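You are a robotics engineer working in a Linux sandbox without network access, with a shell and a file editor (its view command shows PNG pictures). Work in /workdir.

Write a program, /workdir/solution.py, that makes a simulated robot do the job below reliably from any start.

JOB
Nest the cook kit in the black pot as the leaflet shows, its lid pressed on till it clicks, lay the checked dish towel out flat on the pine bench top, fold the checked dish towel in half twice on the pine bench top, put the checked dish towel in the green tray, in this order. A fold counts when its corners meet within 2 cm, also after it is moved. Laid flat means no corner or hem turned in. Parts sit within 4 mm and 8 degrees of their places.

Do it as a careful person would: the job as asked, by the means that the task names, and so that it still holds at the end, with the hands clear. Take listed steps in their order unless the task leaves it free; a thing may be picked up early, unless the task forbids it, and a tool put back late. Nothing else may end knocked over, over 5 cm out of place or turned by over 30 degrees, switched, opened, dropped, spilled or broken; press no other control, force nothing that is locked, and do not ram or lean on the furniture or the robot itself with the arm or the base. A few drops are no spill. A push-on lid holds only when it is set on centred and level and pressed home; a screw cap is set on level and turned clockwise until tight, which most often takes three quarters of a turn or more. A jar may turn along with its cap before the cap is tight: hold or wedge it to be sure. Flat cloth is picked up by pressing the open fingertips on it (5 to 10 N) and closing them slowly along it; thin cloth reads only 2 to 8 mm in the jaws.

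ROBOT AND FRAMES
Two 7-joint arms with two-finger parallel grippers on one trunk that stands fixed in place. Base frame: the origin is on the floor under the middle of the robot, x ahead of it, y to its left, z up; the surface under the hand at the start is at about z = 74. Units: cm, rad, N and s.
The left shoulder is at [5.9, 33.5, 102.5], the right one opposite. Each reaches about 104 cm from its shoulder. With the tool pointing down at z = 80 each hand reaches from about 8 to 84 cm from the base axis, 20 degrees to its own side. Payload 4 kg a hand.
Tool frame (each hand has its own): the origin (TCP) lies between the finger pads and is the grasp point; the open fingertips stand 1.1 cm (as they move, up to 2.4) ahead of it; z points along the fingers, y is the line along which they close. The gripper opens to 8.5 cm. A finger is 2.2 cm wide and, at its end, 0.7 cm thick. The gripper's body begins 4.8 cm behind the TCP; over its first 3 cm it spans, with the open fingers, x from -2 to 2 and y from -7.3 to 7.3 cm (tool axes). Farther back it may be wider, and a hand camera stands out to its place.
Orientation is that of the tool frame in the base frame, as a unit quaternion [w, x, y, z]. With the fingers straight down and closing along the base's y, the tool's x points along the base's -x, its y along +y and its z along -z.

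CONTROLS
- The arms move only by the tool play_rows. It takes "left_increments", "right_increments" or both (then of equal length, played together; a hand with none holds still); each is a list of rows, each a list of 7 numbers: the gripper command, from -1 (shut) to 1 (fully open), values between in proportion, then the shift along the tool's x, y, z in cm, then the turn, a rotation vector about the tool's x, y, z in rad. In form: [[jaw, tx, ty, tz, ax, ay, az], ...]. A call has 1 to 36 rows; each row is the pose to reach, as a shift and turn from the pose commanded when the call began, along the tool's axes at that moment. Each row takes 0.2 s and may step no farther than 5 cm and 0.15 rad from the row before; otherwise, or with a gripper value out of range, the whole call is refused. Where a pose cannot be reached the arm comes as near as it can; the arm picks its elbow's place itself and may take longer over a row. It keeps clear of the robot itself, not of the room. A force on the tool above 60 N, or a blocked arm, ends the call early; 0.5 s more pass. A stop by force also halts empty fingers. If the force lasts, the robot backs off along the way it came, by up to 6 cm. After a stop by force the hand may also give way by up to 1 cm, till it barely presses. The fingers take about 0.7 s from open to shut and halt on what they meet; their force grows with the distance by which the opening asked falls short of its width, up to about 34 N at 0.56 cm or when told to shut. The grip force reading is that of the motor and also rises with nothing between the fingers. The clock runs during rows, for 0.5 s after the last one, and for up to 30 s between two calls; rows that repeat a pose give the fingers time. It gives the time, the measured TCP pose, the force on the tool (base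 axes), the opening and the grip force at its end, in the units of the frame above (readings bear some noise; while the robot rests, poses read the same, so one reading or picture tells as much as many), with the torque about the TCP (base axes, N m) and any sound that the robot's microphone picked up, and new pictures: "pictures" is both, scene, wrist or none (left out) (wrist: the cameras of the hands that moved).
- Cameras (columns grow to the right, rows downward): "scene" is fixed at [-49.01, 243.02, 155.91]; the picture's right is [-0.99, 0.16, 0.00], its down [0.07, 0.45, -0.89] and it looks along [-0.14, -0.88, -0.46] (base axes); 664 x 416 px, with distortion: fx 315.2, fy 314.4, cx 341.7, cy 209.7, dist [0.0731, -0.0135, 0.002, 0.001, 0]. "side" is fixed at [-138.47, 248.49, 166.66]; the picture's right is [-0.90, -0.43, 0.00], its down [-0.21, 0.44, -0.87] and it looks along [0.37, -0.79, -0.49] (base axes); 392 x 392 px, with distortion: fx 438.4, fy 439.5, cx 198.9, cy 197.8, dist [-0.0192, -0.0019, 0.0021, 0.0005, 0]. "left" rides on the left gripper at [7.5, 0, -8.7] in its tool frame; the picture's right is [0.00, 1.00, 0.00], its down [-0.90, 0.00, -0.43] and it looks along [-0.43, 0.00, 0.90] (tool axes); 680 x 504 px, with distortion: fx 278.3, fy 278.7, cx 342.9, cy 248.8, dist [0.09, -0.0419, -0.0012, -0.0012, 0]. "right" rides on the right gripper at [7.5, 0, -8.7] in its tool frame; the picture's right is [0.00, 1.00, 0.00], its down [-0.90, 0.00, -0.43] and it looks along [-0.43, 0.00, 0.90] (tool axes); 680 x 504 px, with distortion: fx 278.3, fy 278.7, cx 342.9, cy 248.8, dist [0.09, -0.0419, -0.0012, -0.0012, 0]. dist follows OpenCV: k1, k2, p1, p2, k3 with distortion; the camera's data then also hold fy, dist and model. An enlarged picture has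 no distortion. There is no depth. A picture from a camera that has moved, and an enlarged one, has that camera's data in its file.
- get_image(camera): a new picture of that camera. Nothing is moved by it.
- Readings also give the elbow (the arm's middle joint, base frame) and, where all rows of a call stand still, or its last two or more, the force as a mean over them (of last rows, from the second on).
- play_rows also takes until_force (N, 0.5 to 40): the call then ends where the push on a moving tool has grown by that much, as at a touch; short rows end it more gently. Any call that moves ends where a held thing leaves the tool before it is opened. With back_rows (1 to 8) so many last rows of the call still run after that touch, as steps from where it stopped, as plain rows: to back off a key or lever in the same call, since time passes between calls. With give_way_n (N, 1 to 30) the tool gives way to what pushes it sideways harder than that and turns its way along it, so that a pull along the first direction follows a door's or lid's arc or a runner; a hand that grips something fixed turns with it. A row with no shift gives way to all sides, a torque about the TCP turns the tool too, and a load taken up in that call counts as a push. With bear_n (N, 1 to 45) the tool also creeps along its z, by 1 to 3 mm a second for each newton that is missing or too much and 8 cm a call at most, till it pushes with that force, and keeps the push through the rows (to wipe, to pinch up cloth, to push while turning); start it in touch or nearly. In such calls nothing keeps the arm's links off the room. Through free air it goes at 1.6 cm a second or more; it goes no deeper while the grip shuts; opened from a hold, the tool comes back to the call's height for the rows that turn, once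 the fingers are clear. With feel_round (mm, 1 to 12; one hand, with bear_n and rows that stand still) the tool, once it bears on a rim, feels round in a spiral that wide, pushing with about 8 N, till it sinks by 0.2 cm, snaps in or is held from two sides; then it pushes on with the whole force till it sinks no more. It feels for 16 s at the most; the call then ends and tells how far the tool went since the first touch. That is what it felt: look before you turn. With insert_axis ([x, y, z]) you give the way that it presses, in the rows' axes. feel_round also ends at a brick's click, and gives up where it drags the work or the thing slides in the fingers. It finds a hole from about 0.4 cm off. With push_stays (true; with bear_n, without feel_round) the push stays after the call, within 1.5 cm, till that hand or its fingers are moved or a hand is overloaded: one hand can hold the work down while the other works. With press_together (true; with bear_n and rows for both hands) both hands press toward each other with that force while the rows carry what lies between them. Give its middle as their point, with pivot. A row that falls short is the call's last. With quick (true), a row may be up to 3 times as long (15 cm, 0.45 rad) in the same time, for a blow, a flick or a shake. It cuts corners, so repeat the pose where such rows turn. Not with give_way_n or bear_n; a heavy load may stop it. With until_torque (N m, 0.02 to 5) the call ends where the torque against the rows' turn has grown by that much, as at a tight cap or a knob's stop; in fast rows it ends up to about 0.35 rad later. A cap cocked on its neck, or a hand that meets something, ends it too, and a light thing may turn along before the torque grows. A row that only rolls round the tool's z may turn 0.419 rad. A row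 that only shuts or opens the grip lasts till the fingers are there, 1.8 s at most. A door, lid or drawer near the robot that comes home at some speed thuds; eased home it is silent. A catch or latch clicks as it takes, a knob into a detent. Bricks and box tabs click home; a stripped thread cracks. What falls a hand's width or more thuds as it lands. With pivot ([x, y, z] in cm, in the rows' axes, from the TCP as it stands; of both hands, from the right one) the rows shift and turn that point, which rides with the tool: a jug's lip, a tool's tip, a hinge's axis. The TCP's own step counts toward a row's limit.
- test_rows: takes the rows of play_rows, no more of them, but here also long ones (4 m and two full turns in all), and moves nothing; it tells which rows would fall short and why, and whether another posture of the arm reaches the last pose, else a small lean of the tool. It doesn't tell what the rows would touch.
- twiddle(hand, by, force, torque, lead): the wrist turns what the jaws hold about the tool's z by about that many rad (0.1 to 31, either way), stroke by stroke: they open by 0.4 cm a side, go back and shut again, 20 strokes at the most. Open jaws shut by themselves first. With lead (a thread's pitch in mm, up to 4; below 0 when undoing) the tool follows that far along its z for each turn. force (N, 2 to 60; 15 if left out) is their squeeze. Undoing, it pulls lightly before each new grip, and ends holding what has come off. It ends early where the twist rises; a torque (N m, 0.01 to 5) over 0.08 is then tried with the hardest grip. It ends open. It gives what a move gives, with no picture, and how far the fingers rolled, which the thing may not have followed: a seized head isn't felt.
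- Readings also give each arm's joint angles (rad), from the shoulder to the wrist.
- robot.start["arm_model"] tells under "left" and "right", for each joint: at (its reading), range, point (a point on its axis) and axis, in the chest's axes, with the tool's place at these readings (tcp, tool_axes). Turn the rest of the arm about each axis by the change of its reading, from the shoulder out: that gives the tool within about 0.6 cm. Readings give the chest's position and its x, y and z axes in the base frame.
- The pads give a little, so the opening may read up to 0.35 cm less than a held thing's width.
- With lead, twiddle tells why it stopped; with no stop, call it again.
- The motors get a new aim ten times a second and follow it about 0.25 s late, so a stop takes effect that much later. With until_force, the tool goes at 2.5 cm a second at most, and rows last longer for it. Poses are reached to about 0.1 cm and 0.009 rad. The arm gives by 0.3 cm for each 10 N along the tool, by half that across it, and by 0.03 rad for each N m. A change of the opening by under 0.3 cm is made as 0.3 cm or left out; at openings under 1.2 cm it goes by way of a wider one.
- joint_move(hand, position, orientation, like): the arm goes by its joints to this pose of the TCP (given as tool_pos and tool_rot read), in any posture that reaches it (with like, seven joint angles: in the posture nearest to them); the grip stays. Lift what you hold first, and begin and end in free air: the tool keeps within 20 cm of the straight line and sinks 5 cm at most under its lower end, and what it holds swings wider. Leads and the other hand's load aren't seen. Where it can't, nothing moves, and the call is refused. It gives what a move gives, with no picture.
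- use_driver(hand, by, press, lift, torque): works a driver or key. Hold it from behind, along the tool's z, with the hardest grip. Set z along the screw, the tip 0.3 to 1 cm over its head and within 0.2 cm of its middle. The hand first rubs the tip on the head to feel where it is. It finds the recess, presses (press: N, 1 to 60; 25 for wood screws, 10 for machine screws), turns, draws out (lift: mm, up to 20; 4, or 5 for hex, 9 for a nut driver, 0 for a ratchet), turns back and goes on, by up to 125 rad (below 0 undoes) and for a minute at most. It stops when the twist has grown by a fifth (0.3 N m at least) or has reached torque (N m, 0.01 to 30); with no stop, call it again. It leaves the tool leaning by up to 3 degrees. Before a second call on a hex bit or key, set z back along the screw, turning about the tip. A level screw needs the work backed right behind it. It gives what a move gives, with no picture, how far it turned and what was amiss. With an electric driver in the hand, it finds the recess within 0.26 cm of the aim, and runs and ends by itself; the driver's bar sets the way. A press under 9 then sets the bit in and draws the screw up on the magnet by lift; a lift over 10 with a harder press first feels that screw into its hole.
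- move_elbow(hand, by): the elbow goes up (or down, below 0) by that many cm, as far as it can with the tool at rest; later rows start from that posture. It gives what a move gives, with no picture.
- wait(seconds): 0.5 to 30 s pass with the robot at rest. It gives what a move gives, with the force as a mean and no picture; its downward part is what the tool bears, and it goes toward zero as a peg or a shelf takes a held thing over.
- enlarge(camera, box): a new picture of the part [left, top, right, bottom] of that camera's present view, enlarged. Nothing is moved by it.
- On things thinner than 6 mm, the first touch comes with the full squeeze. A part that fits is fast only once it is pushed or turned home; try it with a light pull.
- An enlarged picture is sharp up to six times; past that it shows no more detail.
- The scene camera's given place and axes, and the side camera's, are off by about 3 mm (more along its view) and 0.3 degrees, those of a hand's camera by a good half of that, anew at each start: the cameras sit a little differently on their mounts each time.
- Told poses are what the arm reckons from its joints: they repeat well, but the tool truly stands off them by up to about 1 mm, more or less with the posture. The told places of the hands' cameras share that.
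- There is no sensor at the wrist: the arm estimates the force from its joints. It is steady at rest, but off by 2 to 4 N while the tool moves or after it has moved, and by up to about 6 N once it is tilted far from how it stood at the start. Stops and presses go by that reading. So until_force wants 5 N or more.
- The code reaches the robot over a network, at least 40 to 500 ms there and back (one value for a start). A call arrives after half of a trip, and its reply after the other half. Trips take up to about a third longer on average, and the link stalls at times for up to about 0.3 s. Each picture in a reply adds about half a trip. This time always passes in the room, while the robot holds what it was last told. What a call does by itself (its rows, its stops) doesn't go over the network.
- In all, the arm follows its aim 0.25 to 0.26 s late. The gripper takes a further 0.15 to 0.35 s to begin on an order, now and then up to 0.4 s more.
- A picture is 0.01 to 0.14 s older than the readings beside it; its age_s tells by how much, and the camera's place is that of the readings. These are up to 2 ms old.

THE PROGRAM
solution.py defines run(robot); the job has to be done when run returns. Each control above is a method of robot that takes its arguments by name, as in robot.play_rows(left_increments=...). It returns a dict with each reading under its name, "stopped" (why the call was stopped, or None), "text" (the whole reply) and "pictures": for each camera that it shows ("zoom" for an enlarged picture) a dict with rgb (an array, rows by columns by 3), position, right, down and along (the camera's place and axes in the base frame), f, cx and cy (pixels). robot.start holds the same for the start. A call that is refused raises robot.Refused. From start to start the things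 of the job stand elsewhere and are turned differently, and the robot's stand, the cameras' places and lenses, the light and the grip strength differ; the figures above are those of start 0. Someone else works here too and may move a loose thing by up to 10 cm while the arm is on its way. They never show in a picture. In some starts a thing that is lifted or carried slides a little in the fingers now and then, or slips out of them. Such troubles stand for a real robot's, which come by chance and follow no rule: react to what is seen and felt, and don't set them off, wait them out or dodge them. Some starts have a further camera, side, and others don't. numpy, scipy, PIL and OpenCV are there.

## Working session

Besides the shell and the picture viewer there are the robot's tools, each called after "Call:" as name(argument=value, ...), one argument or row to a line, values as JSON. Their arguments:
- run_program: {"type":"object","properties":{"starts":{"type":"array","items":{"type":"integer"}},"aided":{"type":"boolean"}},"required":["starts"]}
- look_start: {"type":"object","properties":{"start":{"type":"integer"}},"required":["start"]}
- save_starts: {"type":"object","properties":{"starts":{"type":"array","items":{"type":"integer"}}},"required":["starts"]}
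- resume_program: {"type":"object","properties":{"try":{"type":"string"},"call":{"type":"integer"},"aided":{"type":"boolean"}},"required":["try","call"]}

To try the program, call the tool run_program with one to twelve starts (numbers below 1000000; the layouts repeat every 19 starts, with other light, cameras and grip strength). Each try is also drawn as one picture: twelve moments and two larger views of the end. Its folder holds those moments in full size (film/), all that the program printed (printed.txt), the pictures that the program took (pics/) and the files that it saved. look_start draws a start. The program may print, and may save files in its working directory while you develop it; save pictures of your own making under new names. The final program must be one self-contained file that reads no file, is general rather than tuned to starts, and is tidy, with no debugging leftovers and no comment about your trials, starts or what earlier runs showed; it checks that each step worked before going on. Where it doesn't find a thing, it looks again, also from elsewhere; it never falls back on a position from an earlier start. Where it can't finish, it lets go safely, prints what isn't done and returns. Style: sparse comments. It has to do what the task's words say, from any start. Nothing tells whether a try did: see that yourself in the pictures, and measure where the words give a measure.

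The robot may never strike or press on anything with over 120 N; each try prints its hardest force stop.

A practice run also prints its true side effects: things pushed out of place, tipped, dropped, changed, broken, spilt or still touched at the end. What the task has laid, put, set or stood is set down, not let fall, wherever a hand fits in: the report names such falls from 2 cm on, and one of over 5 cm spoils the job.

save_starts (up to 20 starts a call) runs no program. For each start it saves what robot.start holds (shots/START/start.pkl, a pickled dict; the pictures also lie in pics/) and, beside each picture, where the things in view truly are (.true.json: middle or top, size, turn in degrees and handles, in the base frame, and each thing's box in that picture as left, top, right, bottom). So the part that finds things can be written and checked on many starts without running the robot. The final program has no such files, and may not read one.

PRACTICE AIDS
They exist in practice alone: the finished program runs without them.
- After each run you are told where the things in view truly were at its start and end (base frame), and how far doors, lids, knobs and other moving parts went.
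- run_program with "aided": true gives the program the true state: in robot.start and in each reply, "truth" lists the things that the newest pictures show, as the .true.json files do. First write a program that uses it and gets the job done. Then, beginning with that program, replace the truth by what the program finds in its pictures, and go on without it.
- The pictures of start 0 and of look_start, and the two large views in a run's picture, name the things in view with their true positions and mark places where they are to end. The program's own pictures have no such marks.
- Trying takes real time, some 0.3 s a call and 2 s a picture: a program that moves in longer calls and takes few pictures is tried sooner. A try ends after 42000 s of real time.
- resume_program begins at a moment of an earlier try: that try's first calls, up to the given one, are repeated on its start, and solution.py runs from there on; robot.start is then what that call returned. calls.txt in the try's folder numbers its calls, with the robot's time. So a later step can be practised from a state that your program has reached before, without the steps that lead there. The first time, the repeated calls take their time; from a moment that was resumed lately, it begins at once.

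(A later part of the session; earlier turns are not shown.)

```bash
cd /workdir && wc -l src/*.py dev/*.py && cat src/g_towel.py
```

```text
   305 src/a_core.py
   132 src/b_see.py
   422 src/c_kit.py
   202 src/d_cloth.py
   146 src/e_hands.py
   113 src/f_bench.py
   637 src/g_towel.py
    26 src/h_run.py
   241 dev/a_core_old.py
    32 dev/base0.py
    20 dev/circ.py
    28 dev/circ2.py
    10 dev/crop.py
   138 dev/dbg.py
    14 dev/f2.py
    16 dev/f3.py
    15 dev/fan.py
    17 dev/keep.py
    13 dev/kitdata.py
     6 dev/lib.py
    66 dev/mock.py
    15 dev/mont.py
    10 dev/pick.py
     7 dev/pics.py
     8 dev/raw.py
     7 dev/res.py
    30 dev/see.py
    19 dev/shear.py
    10 dev/st2.py
    11 dev/states.py
    19 dev/story.py
     9 dev/strip.py
     4 dev/sub.py
     8 dev/t.py
    38 dev/t_c1.py
    31 dev/t_c2.py
     7 dev/t_c3.py
    23 dev/t_c4.py
    23 dev/t_c5.py
    35 dev/t_c6.py
    26 dev/t_c7.py
    13 dev/t_c8.py
    19 dev/t_e1.py
    20 dev/t_e2.py
    36 dev/t_e3.py
    25 dev/t_e4.py
    14 dev/t_e5.py
    14 dev/t_f2.py
    30 dev/t_f3.py
    13 dev/t_k1.py
    10 dev/t_kit.py
    21 dev/t_p1.py
    25 dev/t_p2.py
    27 dev/t_p3.py
    34 dev/t_p4.py
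    21 dev/t_p5.py
    36 dev/t_p6.py
    40 dev/t_p7.py
    35 dev/t_p8.py
    21 dev/t_pinch.py
    19 dev/t_s1.py
    21 dev/t_s2.py
    24 dev/t_s3.py
    13 dev/t_s4.py
    28 dev/t_s5.py
    13 dev/t_s6.py
    36 dev/t_u1.py
    26 dev/t_u2.py
    34 dev/t_u3.py
    72 dev/t_v1.py
    69 dev/t_v2.py
    14 dev/t_v3.py
    17 dev/t_v4.py
     9 dev/t_v5.py
    13 dev/t_v6.py
    20 dev/t_v7.py
    62 dev/t_w1.py
    66 dev/t_w2.py
    40 dev/t_x1.py
    69 dev/t_y1.py
    48 dev/t_z1.py
    17 dev/tagpics.py
    12 dev/tagsheet.py
    19 dev/tipsel.py
    24 dev/tops.py
     6 dev/truth.py
   159 dev/xlib.py
     7 dev/zooms.py
  4350 total


# ---------------------------------------------------------------- the towel

# A pinch: where, the way its ridge runs, the opening, the hand's places and turns later on
# (None: the camera points against the ridge's way), how far it may turn to fit, and its lean along the ridge.
Pinch = namedtuple('Pinch', 'place ridge gap stations slack lean', defaults=[(), 0.7, 0.0])


class Towel:
    """Lays the towel flat in the lane between the kit board and the tray, folds it and puts it away."""

    INSET, SKEW, OVERHANG, BITE = 3.0, 0.2, 3.0, 2.2
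    MENDABLE = 15
    PATIENCE = 3600.0

    def __init__(self, arms, bench):
        self.arms, self.bench, self.fingers = arms, bench, Fingers(arms)
        self.place = bench.place
        self.left_limit = min(bench.board, 4.0)
        self.random = np.random.default_rng(0)
        self.calibrated = False
        self.layers, self.loose = 1, None
        self.lane_clear = False
        self.lays, self.pulls, self.hems_tried = 0, 0, []
        self.fewest_faults, self.bunched = self.MENDABLE, False
        self.obstacles = [(bench.pot, LID.radius, BOARD + LID.seat + 1.0), (bench.pot, 1.5, BOARD + 10.0)]

    # ------------------------------------------------------------ looking

    def cloth(self, hand, view, around=None, reach=9):
        low, high = (self.place(-4, LANE + 10), self.place(56, -6)) if around is None else (around - reach, around + reach)
        return Cloth(view, self.bench.pine[hand], low, high, self.arms.width(hand),
                     BENCH + 0.25 * self.layers)

    def park(self):
        self.arms.travel('left', within_reach('left', Pose(at(self.place(14, -18), 104), 2.4, OPEN)), 96)

    def look(self, target, height):
        """The towel from above, with both hands free."""
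        self.park()
        cloth = self.cloth('right', self.bench.look('right', target, height))
        if cloth.area > 100 and (widened(cloth.grid, cloth.mask, 2.8) & ~cloth.seen).any():
            middle = (cloth.points.min(0) + cloth.points.max(0)) / 2
            cloth = self.cloth('right', self.bench.look('right', middle + vec(1.5, 0), height + 1))
        towel(TAG[0])
        return cloth

    def calibrate(self, hand, place):
        """Find a camera's mounting error from two opposite views of the flat towel."""
        views = []
        for turn in (-np.pi / 2, np.pi / 2):
            self.arms.travel(hand, within_reach(hand, Pose(at(place, BENCH + 11), easy_yaw(hand, place) + turn, OPEN)), 85)
            views.append(self.cloth(hand, self.arms.look(hand), place))
        shift = views[1].shift_from(views[0], place)
        if shift is not None and norm(shift) < 1.2:
            self.arms.mount[hand] -= self.arms.matrix(hand).T @ at(shift / 2, 0)

    def get_ready(self, hand):
        """Bring a free hand to its side of the lane, with the arm in its plain posture."""
        pose = within_reach(hand, Pose(at(self.place(18, 26 - 26 * SIDE[hand]), 100), np.pi, OPEN))
        self.arms.travel(hand, pose, 96)
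        self.arms.square_up(hand, pose)

    def prepare_fold(self):
        for hand in HANDS[::-1]:
            if not self.calibrated:
                self.calibrate(hand, self.place(18, 26 - 12 * SIDE[hand]))
                self.fingers.withdraw([hand], 12)
            self.get_ready(hand)
        self.calibrated = True
        log('mounts', self.arms.mount['left'], self.arms.mount['right'])

    def in_lane(self, places, margin=2.5):
        out, right = (np.asarray(places) - self.place(0, 0)).T * vec(1, -1).reshape(2, *[1] * (np.ndim(places) - 1))
        return (out > margin - 0.5) & (out < 50 - margin) & (right > margin) & (right < LANE - margin)

    # ------------------------------------------------------------ taking hold

    def pose_for(self, hand, pinch):
        yaw = pinch.ridge
        if pinch.stations is not None:
            yaw = least_twisted(hand, yaw, [(pinch.place, 0.0), *pinch.stations])
        lean = pinch.lean * np.cos(yaw - pinch.ridge)
        return pinch_pose(hand, pinch.place, yaw, pinch.gap, self.obstacles, pinch.slack, lean)

    def poses_for(self, pinches):
        poses = {hand: self.pose_for(hand, pinch) for hand, pinch in pinches.items()}
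        if any(pose is None for pose in poses.values()):
            raise Upset('out of reach')
        return poses

    def approach(self, poses):
        """Bring the open hands over their poses."""
        high = {hand: pose.shifted(z=16) for hand, pose in poses.items()}
        if len(poses) == 2:
            angle = angle_of(poses['left'].p - poses['right'].p)
            high = {hand: pose.but(lean=pose.lean + self.fingers.splay(hand, angle, 30, pose.p[2])) for hand, pose in high.items()}
        self.arms.both({hand: within_reach(hand, pose) for hand, pose in high.items()},
                       {hand: within_reach(hand, pose.shifted(z=8)) for hand, pose in poses.items()})

    def aim(self, cloth, pinches, flat=True):
        """Go over the pinches and correct them from there; raises Upset if the cloth has moved meanwhile."""
        poses = self.poses_for(pinches)
        self.approach(poses)
        for hand, pinch in pinches.items():
            near = self.cloth(hand, self.arms.look(hand), pinch.place)
            shift = near.shift_from(cloth, pinch.place) if flat else np.zeros(2)
            if shift is None or near.grid.read(widened(near.grid, near.mask, 1.5), pinch.place[None])[0] < 0.5:
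                raise Upset('moved')
            poses[hand] = poses[hand].shifted(*shift)
        aimed(poses)
        return poses

    def take(self, cloth, pinches, flat=True):
        """Pinch the cloth as it was seen."""
        poses = self.aim(cloth, pinches, flat)
        inward = {hand: 0.6 * heading(pinch.ridge) * (pinch.stations is not None) for hand, pinch in pinches.items()}
        for attempt in range(3):
            for hand in self.fingers.pinch(poses, 9 + attempt):
                del poses[hand]
            if not poses:
                return
            gap = max(pose.gap for pose in poses.values())
            self.fingers.spread(list(poses), gap)
            poses = {hand: pose.shifted(*inward[hand]).but(gap=gap + 0.6) for hand, pose in poses.items()}
        raise Upset('missed')

    def corner_pinch(self, corner, stations=()):
        inward = unit(corner.hems[0] + corner.hems[1])
        return Pinch(corner.tip + self.INSET * inward, angle_of(inward), 4.0, stations)

    def tip_pinch(self, cloth, outward, stations=()):
        """A pinch at the cloth's farthest tip this way."""
        points = cloth.points[self.in_lane(cloth.points, 1.0)]
        if len(points) < 200:
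            raise Upset('not in view')
        tip = points[np.argmax(points @ outward)]
        inward = unit(points[np.linalg.norm(points - tip, axis=1) < 7].mean(0) - tip)
        return Pinch(tip + 2.6 * inward, angle_of(inward), 5.0, stations)

    def put_down(self):
        """Lay whatever is still held in the lane, and free both hands."""
        arms, fingers = self.arms, self.fingers
        holders = [hand for hand in HANDS if fingers.holding(hand)]
        if holders and max(fingers.tip(hand)[2] for hand in holders) < BENCH + 2:
            fingers.spread(holders, 4.0)
            holders = []
        for hand in HANDS:
            if hand not in holders[-1:]:
                arms.jaws([hand], [OPEN])
                arms.travel(hand, within_reach(hand, Pose(at(self.place(18, 26 - 44 * SIDE[hand]), 108), np.pi, OPEN)), 96)
        for hand in holders[-1:]:
            start, end = self.place(28, 24 + 10 * SIDE[hand]), self.place(20, 24 - 10 * SIDE[hand])
            yaw = arms.pose(hand).yaw
            tips = at(fingers.tip(hand), 116), at(start, 122), at(end, BENCH + 8), at(end, BENCH + 2)
            for tip in tips:
                arms.move(hand, tip_pose(hand, tip, yaw, 0.0))
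            arms.jaws([hand], [5.0] * 2)
            fingers.withdraw([hand], 14)

    # ------------------------------------------------------------ laying it flat

    def hand_over(self, holder, short=False):
        """Trail the hanging towel across the bench, take its last tip with the other hand, and stretch it."""
        arms, fingers, side = self.arms, self.fingers, SIDE[holder]
        other = HANDS[holder == 'left']
        arms.travel(other, within_reach(other, Pose(at(self.place(22, 24 + 40 * side), 112), np.pi, OPEN)), 96)
        start, end = self.place(15, 24 + 8 * side), self.place(15, 23 - (29 if short else 33) * side)
        turn = wrap(np.pi / 2 - arms.pose(holder).yaw, 0.0, np.pi)
        if twist(holder, end, arms.pose(holder).yaw + turn) > 2.5:
            turn = 0.0
        fingers.lead(holder, at(fingers.tip(holder) * 0.5 + at(start, 0) * 0.5, 108), at(start, 118 if short else 127), turn=turn)
        arms.pause(0.8)
        fingers.lead(holder, at((start + end) / 2, 92 if short else 103), at(end, 86 if short else 96), step=2.5)
        TAG[0] = 'tip'
        cloth = self.cloth(other, self.bench.look(other, self.place(16, 26), 108))
        towel('tip')
        if not short and not self.in_lane(cloth.points, 9.0).any():
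            return self.hand_over(holder, True)
        self.take(cloth, {other: self.tip_pinch(cloth, vec(0, -side))}, flat=False)
        slack = np.clip(norm(fingers.tip('left') - fingers.tip('right')), 20.0, 27.0)
        fingers.carry(Line(at(self.place(20, 25.5), 108), np.pi / 2, slack))
        span = fingers.stretch(norm(SIZE) - 6.5)
        log('span', span)
        return span

    def shake_out(self, cloth):
        """From any heap: get two opposite corners, then two neighbouring ones, and lay the towel by those."""
        arms, fingers = self.arms, self.fingers
        corners = [corner for corner in cloth.corners() if self.in_lane(corner.tip) and corner.flaw < 0.15]
        # Where layers lie together, a corner would bring them all up; the middle gives only the top one.
        pinches = [Pinch(cloth.innermost(), np.pi, 4.0)] if self.bunched else []
        pinches += [self.corner_pinch(corner) for corner in corners]
        pinches += [self.tip_pinch(cloth, heading(angle)) for angle in np.pi / 2 + self.random.normal(0, 0.4) + np.arange(6)]
        pinches = [pinch for pinch in pinches if self.pose_for('left', pinch) is not None]
        if not pinches:
            raise Upset('out of reach')
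        arms.travel('right', within_reach('right', Pose(at(self.place(22, 64), 112), np.pi, OPEN)), 96)
        self.take(cloth, {'left': pinches[0]}, flat=False)
        short, self.bunched = self.bunched, False
        span = self.hand_over('left', short)
        for (freed, holder), enough in zip([HANDS, HANDS[::-1]] * 2, (45, 45, 37, 37)):
            if span < enough:
                fingers.carry(fingers.line()._replace(span=min(span, 26.0)))
                arms.jaws([freed], [5.0] * 2)
                span = self.hand_over(holder)
        if span < 45:
            self.lay(1, 1)
            return
        fingers.carry(Line(at(self.place(40, 25.5), 107), np.pi / 2, span - 0.5))
        arms.pause(0.8)
        fingers.carry(*[Line(at(self.place(out, 25.5), z), np.pi / 2, span - 0.5) for out, z in ((22, 87), (7, 79))], step=2.5)
        arms.jaws(['left'], [5.0] * 2)
        fingers.withdraw(['left'], 14)
        TAG[0] = 'tips'
        cloth = self.cloth('left', self.bench.look('left', self.place(26, 24), 112))
        towel('tips')
        held, stations = fingers.tip('right')[:2], [(self.place(0, 6), 0.7), (self.place(36, 6), 0.7)]
        corner = upper_corner(cloth.lattice(), cloth.corners())
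        if corner is None or corner.tip[0] < held[0] + 10 or not self.in_lane(corner.tip):
            raise Upset('no free corner')
        log('  tips', corner.flaw)
        self.take(cloth, {'left': self.corner_pinch(corner, stations)})
        self.lay(np.argmax(np.array(corner.hems) @ (held - corner.tip)), 1)

    def lay(self, hem, way):
        """Hang the towel from the held hem and draw it onto the bench, away from the robot (way 1) or toward it."""
        fingers = self.fingers
        right, depth = 5.3 + SIZE[hem] / 2, SIZE[1 - hem]

        def line(out, rise, span):
            return Line(at(self.place(out, right), BENCH + rise), np.pi / 2, span)

        fingers.carry(line(24, depth - 6, min(fingers.line().span, SIZE[hem] - 9)))
        span = fingers.stretch(SIZE[hem] - 6.3)
        log('  lay', hem, way, span)
        if way > 0:
            end = depth + 1 - 4.0 * (hem == 0)
            fingers.carry(line(12, depth + 2, span), line(-4, depth + 2, span), line(-4, depth - 7, span))
        else:
            end = 6.0
            fingers.carry(line(36, depth + 2, span), line(48, depth + 1, span))
            self.arms.pause(1.0)
        fingers.carry(line(end - 9 * way, 8, span), line(end + 0.5 * way, 3.5, span), line(end - 1.2 * way, 0.6, span + 0.3), step=2.0)
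        fingers.spread(HANDS, 4.3, {hand: (3.3 * way, 2.2 * SIDE[hand]) for hand in HANDS})
        laid(hem, way)

    def best_hem(self, corners):
        """The two neighbouring corners to lay the towel by: (hem, way, pinches), or None."""
        options = []
        for a, b in permutations(corners, 2):
            for hem in (0, 1):
                along, length = unit(b.tip - a.tip), norm(b.tip - a.tip)
< truncated lines 345-441 >
...1, 1.5), (0, 0.8))], step=1.5)
        self.layers, self.lays, self.hems_tried = 2, 0, []
        self.flatten_crease('right', onward)

    def halved(self):
        """The corner that juts out, if the towel lies in two neat layers."""
        TAG[0] = 'halved'
        cloth = self.cloth('right', self.bench.look('right', vec(self.bench.edge + 10, self.left_limit - 27), 112))
        lattice = facing(cloth.lattice())
        folds('fold1')
        if lattice.shape[0] != CHECKS[0] or lattice.shape[1] < 5 or np.isnan(lattice[:, :4, 0]).sum() > 4:
            raise Upset('not halved')
        juts = [cloth.jut(lattice[:, 1:3]), cloth.jut(lattice[::-1, :2]), cloth.jut(lattice.swapaxes(0, 1))]
        log('RESULT juts', juts)
        place, right, onward = sheet_fit(lattice, (0, 0.5))
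        tip = place - unit(right) * (PITCH / 2 + juts[0]) - onward
        if max(juts) > 1.5 or not 1.8 < self.bench.edge - tip[0] < 5:
            raise Upset('not halved')
        return Corner(tip, (unit(lattice[-2, 1] - lattice[1, 1]), unit(onward)), 0.0)

    def scoop(self, corner):
        """Slip a finger under all layers of a jutting corner and grip them; returns how far from the near hem."""
        arms, onward, way, bite = self.arms, corner.hems[1], heading(self.SKEW - np.pi / 2), self.BITE
        for attempt in range(3):
            inset = (self.bench.edge - 1.4 - 0.3 * attempt - corner.tip[0] - way[0] * bite) / onward[0]
            low = 0.5 * attempt - 4.2

            def pose(depth, rise, gap=OPEN, out=0.0, lean=0.8 - 0.07 * attempt):
                lower_tip = at(corner.tip + onward * inset + way * depth - (out, 0), BENCH + rise)
                return finger_pose(lower_tip, np.pi + self.SKEW, gap, way * lean)

            arms.move('right', within_reach('right', pose(0, 12, lean=0.3)), pose(-1.2, 1), step=3.0)
            if arms.move('right', pose(-1.2, low), pose(bite, low), step=0.6, until_force=8):
                arms.move('right', pose(-1.5, -1), pose(-1.5, 3), step=1.0)
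                continue
            lifting = [pose(bite - 0.9 * t ** 2, low - (low + 0.5) * t, OPEN - 2.5 * t, 0.4 * t ** 2) for t in np.arange(1, 7) / 6]
            closing = [pose(bite - 0.9 + t, 1.6 * t - 0.5, 6 - 6 * t, 0.4 - 0.4 * t) for t in np.minimum(np.arange(1, 12) / 7, 1)]
            arms.play({'right': lifting + closing})
            log('RESULT corner grip', inset, arms.width('right'), arms.squeeze('right'), arms.last['right_elbow'])
            if 0.1 < arms.width('right') + 0.0025 * arms.squeeze('right') - 0.082 * self.layers < 0.4:
                return inset
            arms.play({'right': [*closing[6::-1], *lifting[::-1], pose(bite, low)]})
            arms.move('right', pose(-1.2, low), pose(-1.5, 3), step=1.0)
        raise Upset('missed')

    def slip_out(self, shift):
        """Let go of a scooped corner and draw the lower finger out from under it."""
        arms = self.arms
        here = arms.pose('right')
        arms.play({'right': [finger_pose(self.fingers.tip('right'), here.yaw, gap, here.lean) for gap in (1.0, 2.0, 2.0, 2.0)]})
        arms.move('right', arms.pose('right').shifted(*shift), step=0.7)
        self.fingers.withdraw(['right'], 5)

    def pat_down(self, tip, outward, level):
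        """Brush a curled corner outward and press it flat."""
        arms = self.arms
        yaw = wrap(angle_of(outward), easy_yaw('right', tip), np.pi)

        def pose(inset, rise):
            return tip_pose('right', at(tip - outward * inset, level + rise), yaw, 0.0)

        arms.move('right', pose(4.5, 6), pose(4.5, 1.5), step=2.0)
        arms.move('right', pose(1.3, 1.1), pose(1.1, -0.3), step=0.5, until_force=7)
        self.fingers.withdraw(['right'])

    def resting_corner(self, near):
        """The near right corner of the half that lies on the bench, seen past the half that is held up."""
        TAG[0] = 'rest'
        cloth = self.cloth('right', self.arms.look('right'), near + vec(5, 3), 14)
        lattice = facing(cloth.lattice())[::-1]
        if min(lattice.shape[:2]) < 2:
            raise Upset('not in view')
        place, left, onward = sheet_fit(lattice, (0, 0))
        found = np.flatnonzero(np.isfinite(lattice[0, :, 0]))
        onward = unit(lattice[0, found[-1]] - lattice[0, found[0]]) if len(found) > 2 else unit(onward)
        jut = cloth.jut(lattice[:, :2])
        log('RESULT rest', lattice.shape[:2], jut, place - near)
        return Corner(place - unit(left) * (PITCH / 2 + jut) - onward * PITCH / 2, (across(onward), onward), 0.0)

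    def fold_second(self):
        """Turn the left half over like a page, by its corner and by its end of the crease."""
        arms, fingers = self.arms, self.fingers
        corner = self.halved()
        inset = self.scoop(corner)
        folds('laid')
        onward = corner.hems[1]
        span = (fingers.tip('left') - fingers.tip('right'))[:2] @ onward
        spin = arms.pose('left').yaw - angle_of(onward)

        def hands(place, rise, onward, lean, turned, step=1.5):
            """The right fingertips at this place, and the left ones along the hem from it."""
            yaw, left = angle_of(onward), across(onward)
            far = place + onward * span
            return {'right': tip_pose('right', at(place, BENCH + rise), yaw + np.pi, 0.0, -left * lean),
                    'left': tip_pose('left', at(far, BENCH + rise - 0.2), yaw + spin + 2.9 * turned, 0.0)}

        def turn(*legs, step=1.5):
            fingers.check(HANDS, arms.both(*legs, step=step))

        square, fold = vec(1, 0), vec(self.bench.edge + 5.5, self.left_limit - 6)
        turn(hands(fingers.tip('right')[:2] + vec(2, 0), 8, onward, 0.7, 0.1), hands(fold + vec(0, 3), 16, square, 0.5, 0.3),
             hands(fold - vec(0, 7), 15.5, square, 0.1, 0.45))
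        rest = self.resting_corner(fold - vec(inset - 1, 20))
        (left, onward) = rest.hems
        end = rest.tip + onward * inset + left * pick('aim', [3.1, 3.5])
        log('RESULT aim', rest.tip, onward)
        turn(hands(end + 10 * left, 12, onward, 0.0, 0.55), hands(end + 6 * left, 8, onward, -0.3, 0.75), hands(end + 2 * left, 3.6, onward, -0.7, 0.95),
             hands(end, 1.6, onward, -0.7, 1.0), step=1.0)
        quad('turned')
        self.flatten_crease('left', onward)
        self.slip_out(-3 * left)
        quad('released')
        self.pat_down(rest.tip, -unit(left + onward), BENCH)
        self.layers, self.loose = 4, vec(-1, -1)

    @staticmethod
    def loose_corner(cloth, toward):
        """The corner of the quartered towel where its four corners meet, which lies this way from its middle."""
        lattice = cloth.lattice()
        log('  loose', lattice.shape[:2], np.isfinite(lattice[..., 0]).sum())
        if min(lattice.shape[:2]) < 2:
            raise Upset('not quartered')
        _, *steps = sheet_fit(lattice, (np.array(lattice.shape[:2]) - 1) / 2)
        place, short, long = sheet_fit(lattice[::-int(np.sign(steps[0] @ toward)), ::-int(np.sign(steps[1] @ toward))], (0.5, 0.5))
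        return Corner(place - short - long, (unit(short), unit(long)), 0.0)

    def corners_meet(self, cloth, tolerance):
        """Look closely at the loose corner for layers that stick out."""
        tip = self.loose_corner(cloth, self.loose).tip
        TAG[0] = 'stack'
        near = self.cloth('right', self.bench.look('right', tip - 3 * unit(self.loose), 96), tip - 5 * unit(self.loose), 12)
        corner = self.loose_corner(near, self.loose)
        log('RESULT fan', near.fan(corner), corner.tip - tip)
        quad('checked')
        return norm(np.maximum(near.fan(corner), 0)) < tolerance

    def quartered(self, cloth):
        lattice = cloth.lattice()
        log('RESULT outline', cloth.outline()[2], lattice.shape[:2], np.isfinite(lattice[..., 0]).sum())
        return (lattice.shape[:2] == tuple(CHECKS // 2) and np.isnan(lattice[..., 0]).sum() < 4
                and abs(cloth.outline()[2] - SIZE / 2).max() < 2.2)

    # ------------------------------------------------------------ into the tray

    def slide(self, corner, tip, long):
        """Press on the middle of the quartered towel and slide it, its loose corners to `tip`, its long hem along `long`."""
        arms = self.arms
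        turn = wrap(angle_of(long) - angle_of(corner.hems[1]))
        middles = corner.tip + SIZE / 4 @ corner.hems, tip + SIZE / 4 @ (across(long), long)
        start = pinch_pose('right', middles[0], least_twisted('right', angle_of(corner.hems[0]), [(middles[0], turn / 2)]), OPEN, [], 0.0)
        self.approach({'right': start})
        self.fingers.press({'right': start}, 5)
        here = arms.pose('right')
        shift = middles[1] - middles[0]
        turned = here.shifted(0.3 * shift[0], shift[1]).but(yaw=here.yaw + turn)
        arms.play(arms.paths([{'right': turned}, {'right': turned.shifted(0.7 * shift[0])}], 0.7, 0.08), bear_n=5)
        self.fingers.withdraw(['right'])

    def bring_to_edge(self, middle):
        """Turn the quartered towel until its loose corner juts over the bench's edge on the left; returns that corner."""
        corner = self.loose_corner(self.look(middle, 112), self.loose)
        goal = vec(self.bench.edge - 2.7, self.left_limit - 12)
        for _ in range(3):
            self.slide(corner, goal, heading(self.SKEW / 2 - np.pi / 2))
            self.loose = vec(-1, 1)
            corner = self.loose_corner(self.look(goal + vec(10, -9), 108), self.loose)
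            quad('slid')
            log('  tip', corner.tip, goal, corner.hems[1])
            if abs(corner.tip[0] - goal[0]) < 0.6:
                return corner
        raise Upset('not at the edge')

    def lay_in_tray(self):
        """Hang the towel by its loose corner and draw it along the tray's diagonal, to lie as it lay before."""
        arms, fingers, tray = self.arms, self.fingers, self.bench.tray
        way, tip = heading(0.75 * np.pi), fingers.tip('right')[:2]

        def pose(place, rise, lean, yaw=1.25 * np.pi):
            return tip_pose('right', at(place, TRAY_FLOOR + rise), yaw, 0.0, lean)

        # With this lean the towel's diagonal hangs straight down, and its wings stay spread.
        hanging = 0.62 * across(way) - 0.2 * way
        lifting = (pose(tip - 2 * way, 9, vec(-0.2, -0.75), np.pi + 0.4), pose(tip - 8 * way, 19, hanging),
                   pose(tip - 12 * way, 32, hanging), pose(tray.centre - 21 * way, 32, hanging))
        fingers.check(['right'], arms.move('right', *lifting, step=2.5))
        arms.pause(0.8)
        side('hang', at(fingers.tip('right'), 90), 26)
        stations = ((-21, 28.5, hanging), (-9, 25, hanging), (6, 10, hanging - 0.15 * way),
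                    (11.5, 4.0, (-0.1, -0.75), np.pi + 0.35), (12.5, 2.2, (0.07, -0.75), np.pi + 0.1))
        fingers.check(['right'], arms.move('right', *[pose(tray.centre + ahead * way, *rest) for ahead, *rest in stations], step=1.5))
        quad('laid')
        closeups(arms)
        self.slip_out(vec(0, 2.2, 1.2))

    def stow(self, middle):
        """Take the towel by its four corners at the bench's edge and lay it in the tray."""
        self.lane_clear = False
        self.bench.bring_tray(min(LANE, self.bench.board + 39))
        TAG[0] = 'stow'
        self.get_ready('right')
        corner = self.bring_to_edge(middle)
        self.scoop(corner._replace(hems=corner.hems[::-1]))
        quad('gripped')
        self.lay_in_tray()

    def look_in_tray(self):
        """The cloth in and round the tray, and how far each of its points lies from the tray's middle lines."""
        TAG[0] = 'stowed'
        self.park()
        tray = self.bench.tray = self.bench.locate_tray(self.bench.tray.centre)
        cloth = self.cloth('right', self.arms.look('right'), tray.centre, 24)
        quad('stowed')
        return cloth, abs((cloth.points - tray.centre) @ np.transpose([heading(tray.turn), across(heading(tray.turn))])).max(1)

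    def lies_in_tray(self):
        cloth, distances = self.look_in_tray()
        if cloth.area < 100:
            return False
        log('RESULT in tray', distances.max(), cloth.outline()[2], cloth.area)
        return (np.percentile(distances, 99) < TRAY_SIDE / 2 and abs(cloth.outline()[2] - SIZE / 2).max() < 3.5
                and self.corners_meet(cloth, 1.9))

    def fetch(self):
        """Take whatever of the towel lies in the tray back to the lane."""
        cloth, distances = self.look_in_tray()
        inner = cloth.points[distances < TRAY_SIDE / 2 - 5]
        if len(inner) > 200:
            place = inner[np.linalg.norm(inner - inner.mean(0), axis=1).argmin()]
            self.take(cloth, {'right': Pinch(place, np.pi, 4.0, None)}, flat=False)
            self.fingers.lead('right', at(place, 105))
            self.put_down()
            self.bunched = False

    # ------------------------------------------------------------ the whole job

    def clear_lane(self):
        if not self.lane_clear:
            if self.bench.tray:
                self.fetch()
            self.bench.bring_tray(LANE)
            self.lane_clear = True

    def flatten_and_fold(self):
        """Look at the towel and do what is next on the way to the second fold."""
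        TAG[0] = 'state'
        cloth = self.look(self.place(26, 24), 130)
        lattice = cloth.lattice()
        log('  sees', lattice.shape[:2], np.isfinite(lattice[..., 0]).sum())
        faults, flaw = cloth.faults(lattice)
        if flaw > 0.16 and faults < self.fewest_faults:
            self.fewest_faults = faults
            self.pull_pleat(cloth, lattice)
        elif faults > 3 or flaw > min(0.18 + 0.01 * self.lays, 0.23):
            self.lay_out(cloth, lattice)
        elif self.pulls < 2 and self.diagonals(lattice)[1] > 0.7:
            self.pulls += 1
            self.pull_square(lattice)
        else:
            shape('flat')
            self.prepare_fold()
            self.fold_first(cloth, lattice)
            self.fold_second()

    def put_away(self):
        """Check the folded towel, lay it in the tray and check it there."""
        TAG[0] = 'quartered'
        cloth = self.look(vec(self.bench.edge + 15, self.left_limit - 19), 112)
        if not self.quartered(cloth) or not self.corners_meet(cloth, 1.5):
            raise Upset('not quartered')
        self.stow(cloth.outline()[0])
        if not self.lies_in_tray():
            raise Upset('not in the tray')

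    def run(self):
        self.park()
        while self.arms.last['time'] < self.PATIENCE:
            try:
                self.clear_lane()
                self.flatten_and_fold()
                if self.layers == 4:
                    self.put_away()
                    return
            except Upset as upset:
                log('UPSET', upset)
                self.put_down()
                self.layers, self.bunched = 1, self.bunched or self.layers == 4
        raise Failed('the towel is not folded and put in the tray')
```

```bash
cd /workdir && cat dev/t_u3.py && cat dev/t.py && cat dev/dbg.py && cat dev/strip.py && cat mk.sh
```

```text
EDGE, BRD = 27.0, 2.13
AIM, PIN, RISE = 2.6, 3.0, 1.4
def rel(tag, tip):
    C = corners_now(); log(tag, np.round(C - at(tip, 74), 1), 'top %.1f' % (TRUTH['checked dish towel']['top_z'] - 74), 'max %.1f' % max(norm(p - q) for p in C for q in C))
def body(robot):
    arms, b, t = setup(robot, EDGE, BRD); fingers = t.fingers
    arms.gap = dict.fromkeys(HANDS, 0.0); arms.mount['right'] = vec(-0.12, 0.15, 0)
    b.pine['left'] = None; t.layers, t.loose, t.lane_clear = 4, vec(-1, -1), True
    tip, onward, inset = vec(32.73, -24.83), unit(vec(1.0, -0.08)), 0.89
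    left = across(onward)
    span = (fingers.tip('left') - fingers.tip('right'))[0]; spin = arms.pose('left').yaw - 2.9 * 0.45
    def hands(place, rise, onward, lean, turned):
        yaw, left = angle_of(onward), across(onward)
        far = place + onward * span
        return {'right': tip_pose('right', at(place, BENCH + rise), yaw + np.pi, 0.0, -left * lean),
                'left': tip_pose('left', at(far, BENCH + rise - 0.2), yaw + spin + 2.9 * turned, 0.0)}
    end = tip + onward * (inset - 0.4) + left * AIM
    arms.both(hands(end + 10 * left, 12, onward, 0.0, 0.55), hands(end + 6 * left, 8, onward, -0.3, 0.75), hands(end + 2 * left, 3.6, onward, -0.7, 0.95),
             hands(end, RISE, onward, -0.7, 1.0), step=1.0)
    rel('turned', tip)
    t.flatten_crease('left', onward); rel('crease', tip)
    def pin(off, rise, lean=0.8): return tip_pose('left', at(tip + onward * 1.2 + left * (AIM + off), BENCH + rise), angle_of(onward) + np.pi, 0.0, -left * lean)
    arms.move('left', pin(14, 10, 0.5), pin(PIN + 2, 5)); arms.look('left')
    arms.move('left', pin(PIN, 2.5), pin(PIN, 0.8), step=0.5, until_force=8)
    log('tips', fingers.tip('left') - at(tip, 74), fingers.tip('right') - at(tip, 74), arms.force('left')); rel('pinned', tip); arms.look('left')
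    t.slip_out(-3 * left); rel('released', tip); arms.look('left')
    def pat(off, rise): return tip_pose('right', at(tip + onward * 1.0 + left * off, BENCH + rise), angle_of(onward) + np.pi, 0.0, left * 0.7)
    arms.move('right', pat(0, 5), pat(AIM, 3.5), step=1.5)
    arms.move('right', pat(AIM, 1.15), pat(-1.0, 1.15), step=0.5); arms.move('right', pat(-2, 6), step=1.5); rel('patted', tip); arms.look('left')
    fingers.withdraw(['left'], 5); rel('free', tip); arms.look('left')
    fingers.withdraw(HANDS)
    t.park()
    TAG[0] = 'stack'; b.look('right', tip + vec(8, 6), 102)
run = spied(body)

Towel.PATIENCE = 1400
_pa = Towel.put_away
def _put_away(self):
    _pa(self); log('RESULT SUCCESS')
    if self.arms.last['time'] < 1000: raise Upset('again')
Towel.put_away = _put_away
run = spied(run)

# ================================================================ development hooks
import pickle, traceback, os, time as _time
KEEP, TRUTH, TAG = [], {}, ['']

class Spy:
    def __init__(s, robot):
        s._r = robot; s.Refused = robot.Refused; s.start = robot.start; s.now = dict(robot.start); s._note(robot.start); s.n = 0
    def _note(s, r):
        for t in r.get('truth') or []: TRUTH[t['name']] = t
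        if 'left_tool_pos' in r: s.now = {k: v for k, v in r.items() if k not in ('pictures', 'truth', 'arm_model')}
        if r.get('pictures'):
            pics = {k: dict(p, rgb=cv2.imencode('.jpg', np.ascontiguousarray(p['rgb']), [cv2.IMWRITE_JPEG_QUALITY, 96, cv2.IMWRITE_JPEG_SAMPLING_FACTOR, cv2.IMWRITE_JPEG_SAMPLING_FACTOR_444])[1]) for k, p in r['pictures'].items() if k not in ('scene', 'side')}
            KEEP.append({'pictures': pics, 'truth': r.get('truth'), 'last': s.now, 'tag': TAG[0]})
        for x in (r.get('text') or '').split('\n'):
            if 'out of reach' in x or 'heard' in x or ('stopped' in x and 'force on the tool changed' not in x): log('   !!', x[:170])
        return r
    def __getattr__(s, name):
        f = getattr(s._r, name)
        def call(**kw):
            s.n += name != 'test_rows'
            return s._note(f(**kw)) if name != 'test_rows' else f(**kw)
        return call

SPY, LOG = [None], []
def log(*a):
    s = SPY[0]
    def f(v):
        if isinstance(v, (np.ndarray, list, tuple)):
            try: return str(np.round(np.array(v, float), 2).tolist())
            except Exception: return str(v)
        return f'{v:.2f}' if isinstance(v, (float, np.floating)) else str(v)
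    LOG.append((f"[{s.n} {s.now.get('time', 0):.0f}s p{len(KEEP) - 1}] " if s else '') + ' '.join(f(v) for v in a))

def spied(body):
    def run(robot):
        SPY[0] = Spy.__new__(Spy); SPY[0].n = 0; SPY[0].now = {}; SPY[0].__init__(robot)
        try:
            body(SPY[0])
        except Exception:
            log(traceback.format_exc()); print(traceback.format_exc().strip().split('\n')[-1][-200:])
        finally:
            pickle.dump(KEEP, open('keep.pkl', 'wb')); open('log.txt', 'w').write('\n'.join(LOG) + '\n')
    return run

TRUE_NAME = {'pot': 'black billy pot', 'windscreen ring': 'windscreen ring', 'brass dish': 'brass dish', 'can stove': 'purple can stove', 'flame cover': 'orange flame cover', 'fuel measure': 'white fuel measure', 'lid': 'billy lid'}
def T(part): return np.array(TRUTH.get(TRUE_NAME[part.name], {}).get('centre', [np.nan] * 3)[:2])
def TZ(part): return TRUTH.get(TRUE_NAME[part.name], {}).get('centre', [np.nan] * 3)[2] - part.height / 2
def towel(tag=''):
    t = TRUTH['checked dish towel']; C = np.array(t['own_corners'])
    log(tag, 'towel', ' '.join('%.0f,%.0f,%.1f' % (c[0], c[1], c[2] - 74) for c in C), t['lies_open'], 'top %.1f' % (t['top_z'] - 74), 'sides', ' '.join('%.1f' % norm(C[i] - C[i - 1]) for i in range(4))); return C
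def corners_now():
    SPY[0].get_image(camera='scene'); KEEP.pop()
    return np.array(TRUTH['checked dish towel']['own_corners'])
def folds(tag):
    C = corners_now() if tag in ('laid', 'hang') else np.array(TRUTH['checked dish towel']['own_corners'])
    if np.ptp(C[:, :2], axis=0).max() > 20:
        C = C[np.argsort(-C[:, 1])]; P = [c[np.argsort(-c[:, 2])] for c in (C[:2], C[2:])]
        log('RESULT', tag, 'bottom-top L', np.round(P[0][1] - P[0][0], 1), 'R', np.round(P[1][1] - P[1][0], 1))
    elif tag == 'hang':
        log('RESULT', tag, np.round(C - C.mean(0), 1))
    else:
        log('  by index', np.round(C - vec(*C.mean(0)[:2], 74), 1))
        C = C[np.argsort(-C[:, 2])]
        log('RESULT', tag, 'max %.1f' % max(norm((a - b)[:2]) for a in C for b in C), np.round(C[1:] - C[0], 1))
def laid(*a):
    C = corners_now(); t = TRUTH['checked dish towel']
    log('RESULT lay', *a, t['lies_open'], 'top %.1f' % (t['top_z'] - 74), ' '.join('%.1f' % norm(C[i] - C[i - 1]) for i in range(4)))
def aimed(poses):
    if TAG[0] == 'fold1':
        C = np.array(TRUTH['checked dish towel']['own_corners'])[:, :2]
        M = [(C[i] + C[i - 1]) / 2 for i in range(4) if norm(C[i] - C[i - 1]) > 39]
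        if len(M) == 2:
            tips = {h: (p.p + p.matrix[:, 2] * tip_ahead(p.gap))[:2] for h, p in poses.items()}
            n = across(unit(M[0] - M[1])); n *= np.sign(n @ across(tips['left'] - tips['right']))
            log('RESULT aim back', [(t - M[0]) @ n for t in tips.values()])
import random as _random
VARIANT = {}
def pick(name, options):
    v = _random.SystemRandom().choice(options); log('RESULT pick', name, v) if name != 'style' else 0; return v
FIX = {}
_pick = pick
def pick(name, options): return _pick(name, [FIX[name]] if name in FIX else options)
def setup(robot, E, B):
    a = Arms(robot); a.pause(0.5)
    b = Bench(a, vec(E + 30.3, B + 6.8), None); b.edge, b.board = E, B; b.pine = {}
    b.tray = Tray(b.place(17, 68.5), 0.0)
    return a, b, Towel(a, b)
def closeups(arms):
    if FIX.get('close'):
        arms.look('right')
def show(tag):
    C = corners_now(); log('RESULT', tag, np.round(C - vec(0, 0, 74), 1), 'top %.1f' % (TRUTH['checked dish towel']['top_z'] - 74), 'max %.1f' % max(norm(p - q) for p in C for q in C)); return C
SCENE = []
def side(tag, p, half=20):
    if not SCENE: SCENE.append(View(SPY[0].get_image(camera='scene')['pictures']['scene'])); KEEP.pop()
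    u, v = SCENE[0].project(np.array([p], float))[0]; old, TAG[0] = TAG[0], tag
    SPY[0].enlarge(camera='scene', box=[int(u - half), int(v - half * 0.7), int(u + half), int(v + half * 0.7)]); TAG[0] = old
def one_fold(a, f, place, ridge, gap, press, depth, y, E, hand='right'):
    pose = pinch_pose(hand, place, ridge, gap, [], 0.0, 0.0)
    a.travel(hand, within_reach(hand, pose.shifted(z=8)), 90)
    f.pinch({hand: pose}, press, (0, 0)); show('pinched')
    tip = f.tip(hand); high = BENCH + depth + 3
    f.lead(hand, at(tip, high), step=2.0); a.pause(0.5); show('hang')
    f.lead(hand, vec(E + 20, y, high), turn=wrap(np.pi / 2 - a.pose(hand).yaw, 0, np.pi)); side('hang', (E + 20, y, 86), 26)
    f.lead(hand, vec(E - 3, y, high), step=2.5); a.pause(0.8); end = E + depth + 6
    f.lead(hand, vec(E - 3, y, high - 8), vec(end - 7, y, BENCH + 4), vec(end - 1, y, BENCH + 1.5), vec(end, y, BENCH + 0.8), step=1.5); show('laid')
    a.jaws([hand], [2.0] * 2); a.move(hand, a.pose(hand).shifted(x=2.6), step=0.7); f.withdraw([hand])
def press_slide(a, f, hand, place, yaw, gap, shift, press=3):
    pose = pinch_pose(hand, place, yaw, gap, [], 0.0, 0.0)
    a.travel(hand, within_reach(hand, pose.shifted(z=4)), 88)
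    a.move(hand, pose.shifted(z=0.5), step=0.5, until_force=10)
    a.play({hand: [a.pose(hand).but(gap=gap)] * 5}, bear_n=press)
    a.move(hand, a.pose(hand).shifted(*shift), step=0.6, bear_n=press)
    f.withdraw([hand])
def restore(a, f, spots=(10.5,)):
    for along in spots:
        C = corners_now()[:, :2]; L, R = (C[1] + C[2]) / 2, (C[0] + C[3]) / 2
        places = {'left': L + vec(along, -2.5), 'right': R + vec(along, 2.5)}
        poses = {h: pinch_pose(h, p, SIDE[h] * np.pi / 2, 8.4, [], 0.0, -0.15) for h, p in places.items()}
        a.both({h: within_reach(h, a.pose(h).but(p=p.p + vec(0, 6 * SIDE[h], 9))) for h, p in poses.items()})
        a.both(*[{h: within_reach(h, p.shifted(y=y * SIDE[h], z=r)) for h, p in poses.items()} for y, r in ((6, 9), (0, 9), (0, 2))])
        a.both({h: p.shifted(z=0.3) for h, p in poses.items()}, step=0.7, until_force=10)
        a.play({h: [a.pose(h).but(gap=8.4)] * 5 for h in HANDS}, bear_n=3)
        goal = {'left': vec(29.3, -22 + 18.2), 'right': vec(29.3, -22 - 18.2)}
        a.both({h: a.pose(h).shifted(*(goal[h] - c)) for h, c in zip(HANDS, (L, R))}, step=1.0, bear_n=3)
        f.withdraw(HANDS)
        if np.ptp(corners_now()[:, 1]) > 35: break
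def shape(tag):
    C = corners_now(); P = C[:, :2]; u = (P[1] - P[0] + P[2] - P[3]) / 2; w = (P[3] - P[0] + P[2] - P[1]) / 2
    log('RESULT', tag, 'shear %.2f' % (w @ unit(u)), 'diag', [norm(P[0] - P[2]), norm(P[1] - P[3])]); return P
def quad(tag):
    C = corners_now(); log('RESULT', tag, 'max %.1f' % max(norm(p - q) for p in C for q in C), np.round(C - C.mean(0), 1), 'at', np.round(C.mean(0) - vec(0, 0, 74), 1), 'top %.1f' % (TRUTH['checked dish towel']['top_z'] - 74))

def _guard(f):
    def g(*a, **k): return f(*a, **k) if TRUTH else None
    return g
towel, folds, laid, aimed, quad, shape, side = map(_guard, (towel, folds, laid, aimed, quad, shape, side))
import glob, re, ast, sys
src = ''.join(open(f).read() for f in sorted(glob.glob('/workdir/src/*.py')))
dev = re.compile(r"\s*(log|towel|folds|laid|aimed|quad|shape|side|closeups)\(|\s*TAG\[0\] =")
out = ''.join(l for l in src.splitlines(True) if not dev.match(l)).replace('except Upset as upset:', 'except Upset:')
ast.parse(out)
for w in ('TAG', 'TRUTH', 'log(', 'corners_now', 'pick(', 'FIX'):
    for l in out.splitlines():
        if re.search(r'(?<![\w.])' + re.escape(w), l): print('LEFT:', l)
open(sys.argv[1] if len(sys.argv) > 1 else '/workdir/solution.py', 'w').write(out)
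cd /workdir; cat src/*.py dev/dbg.py ${1:-dev/t.py} > solution.py; python3 -c "import ast;ast.parse(open('solution.py').read())"
```

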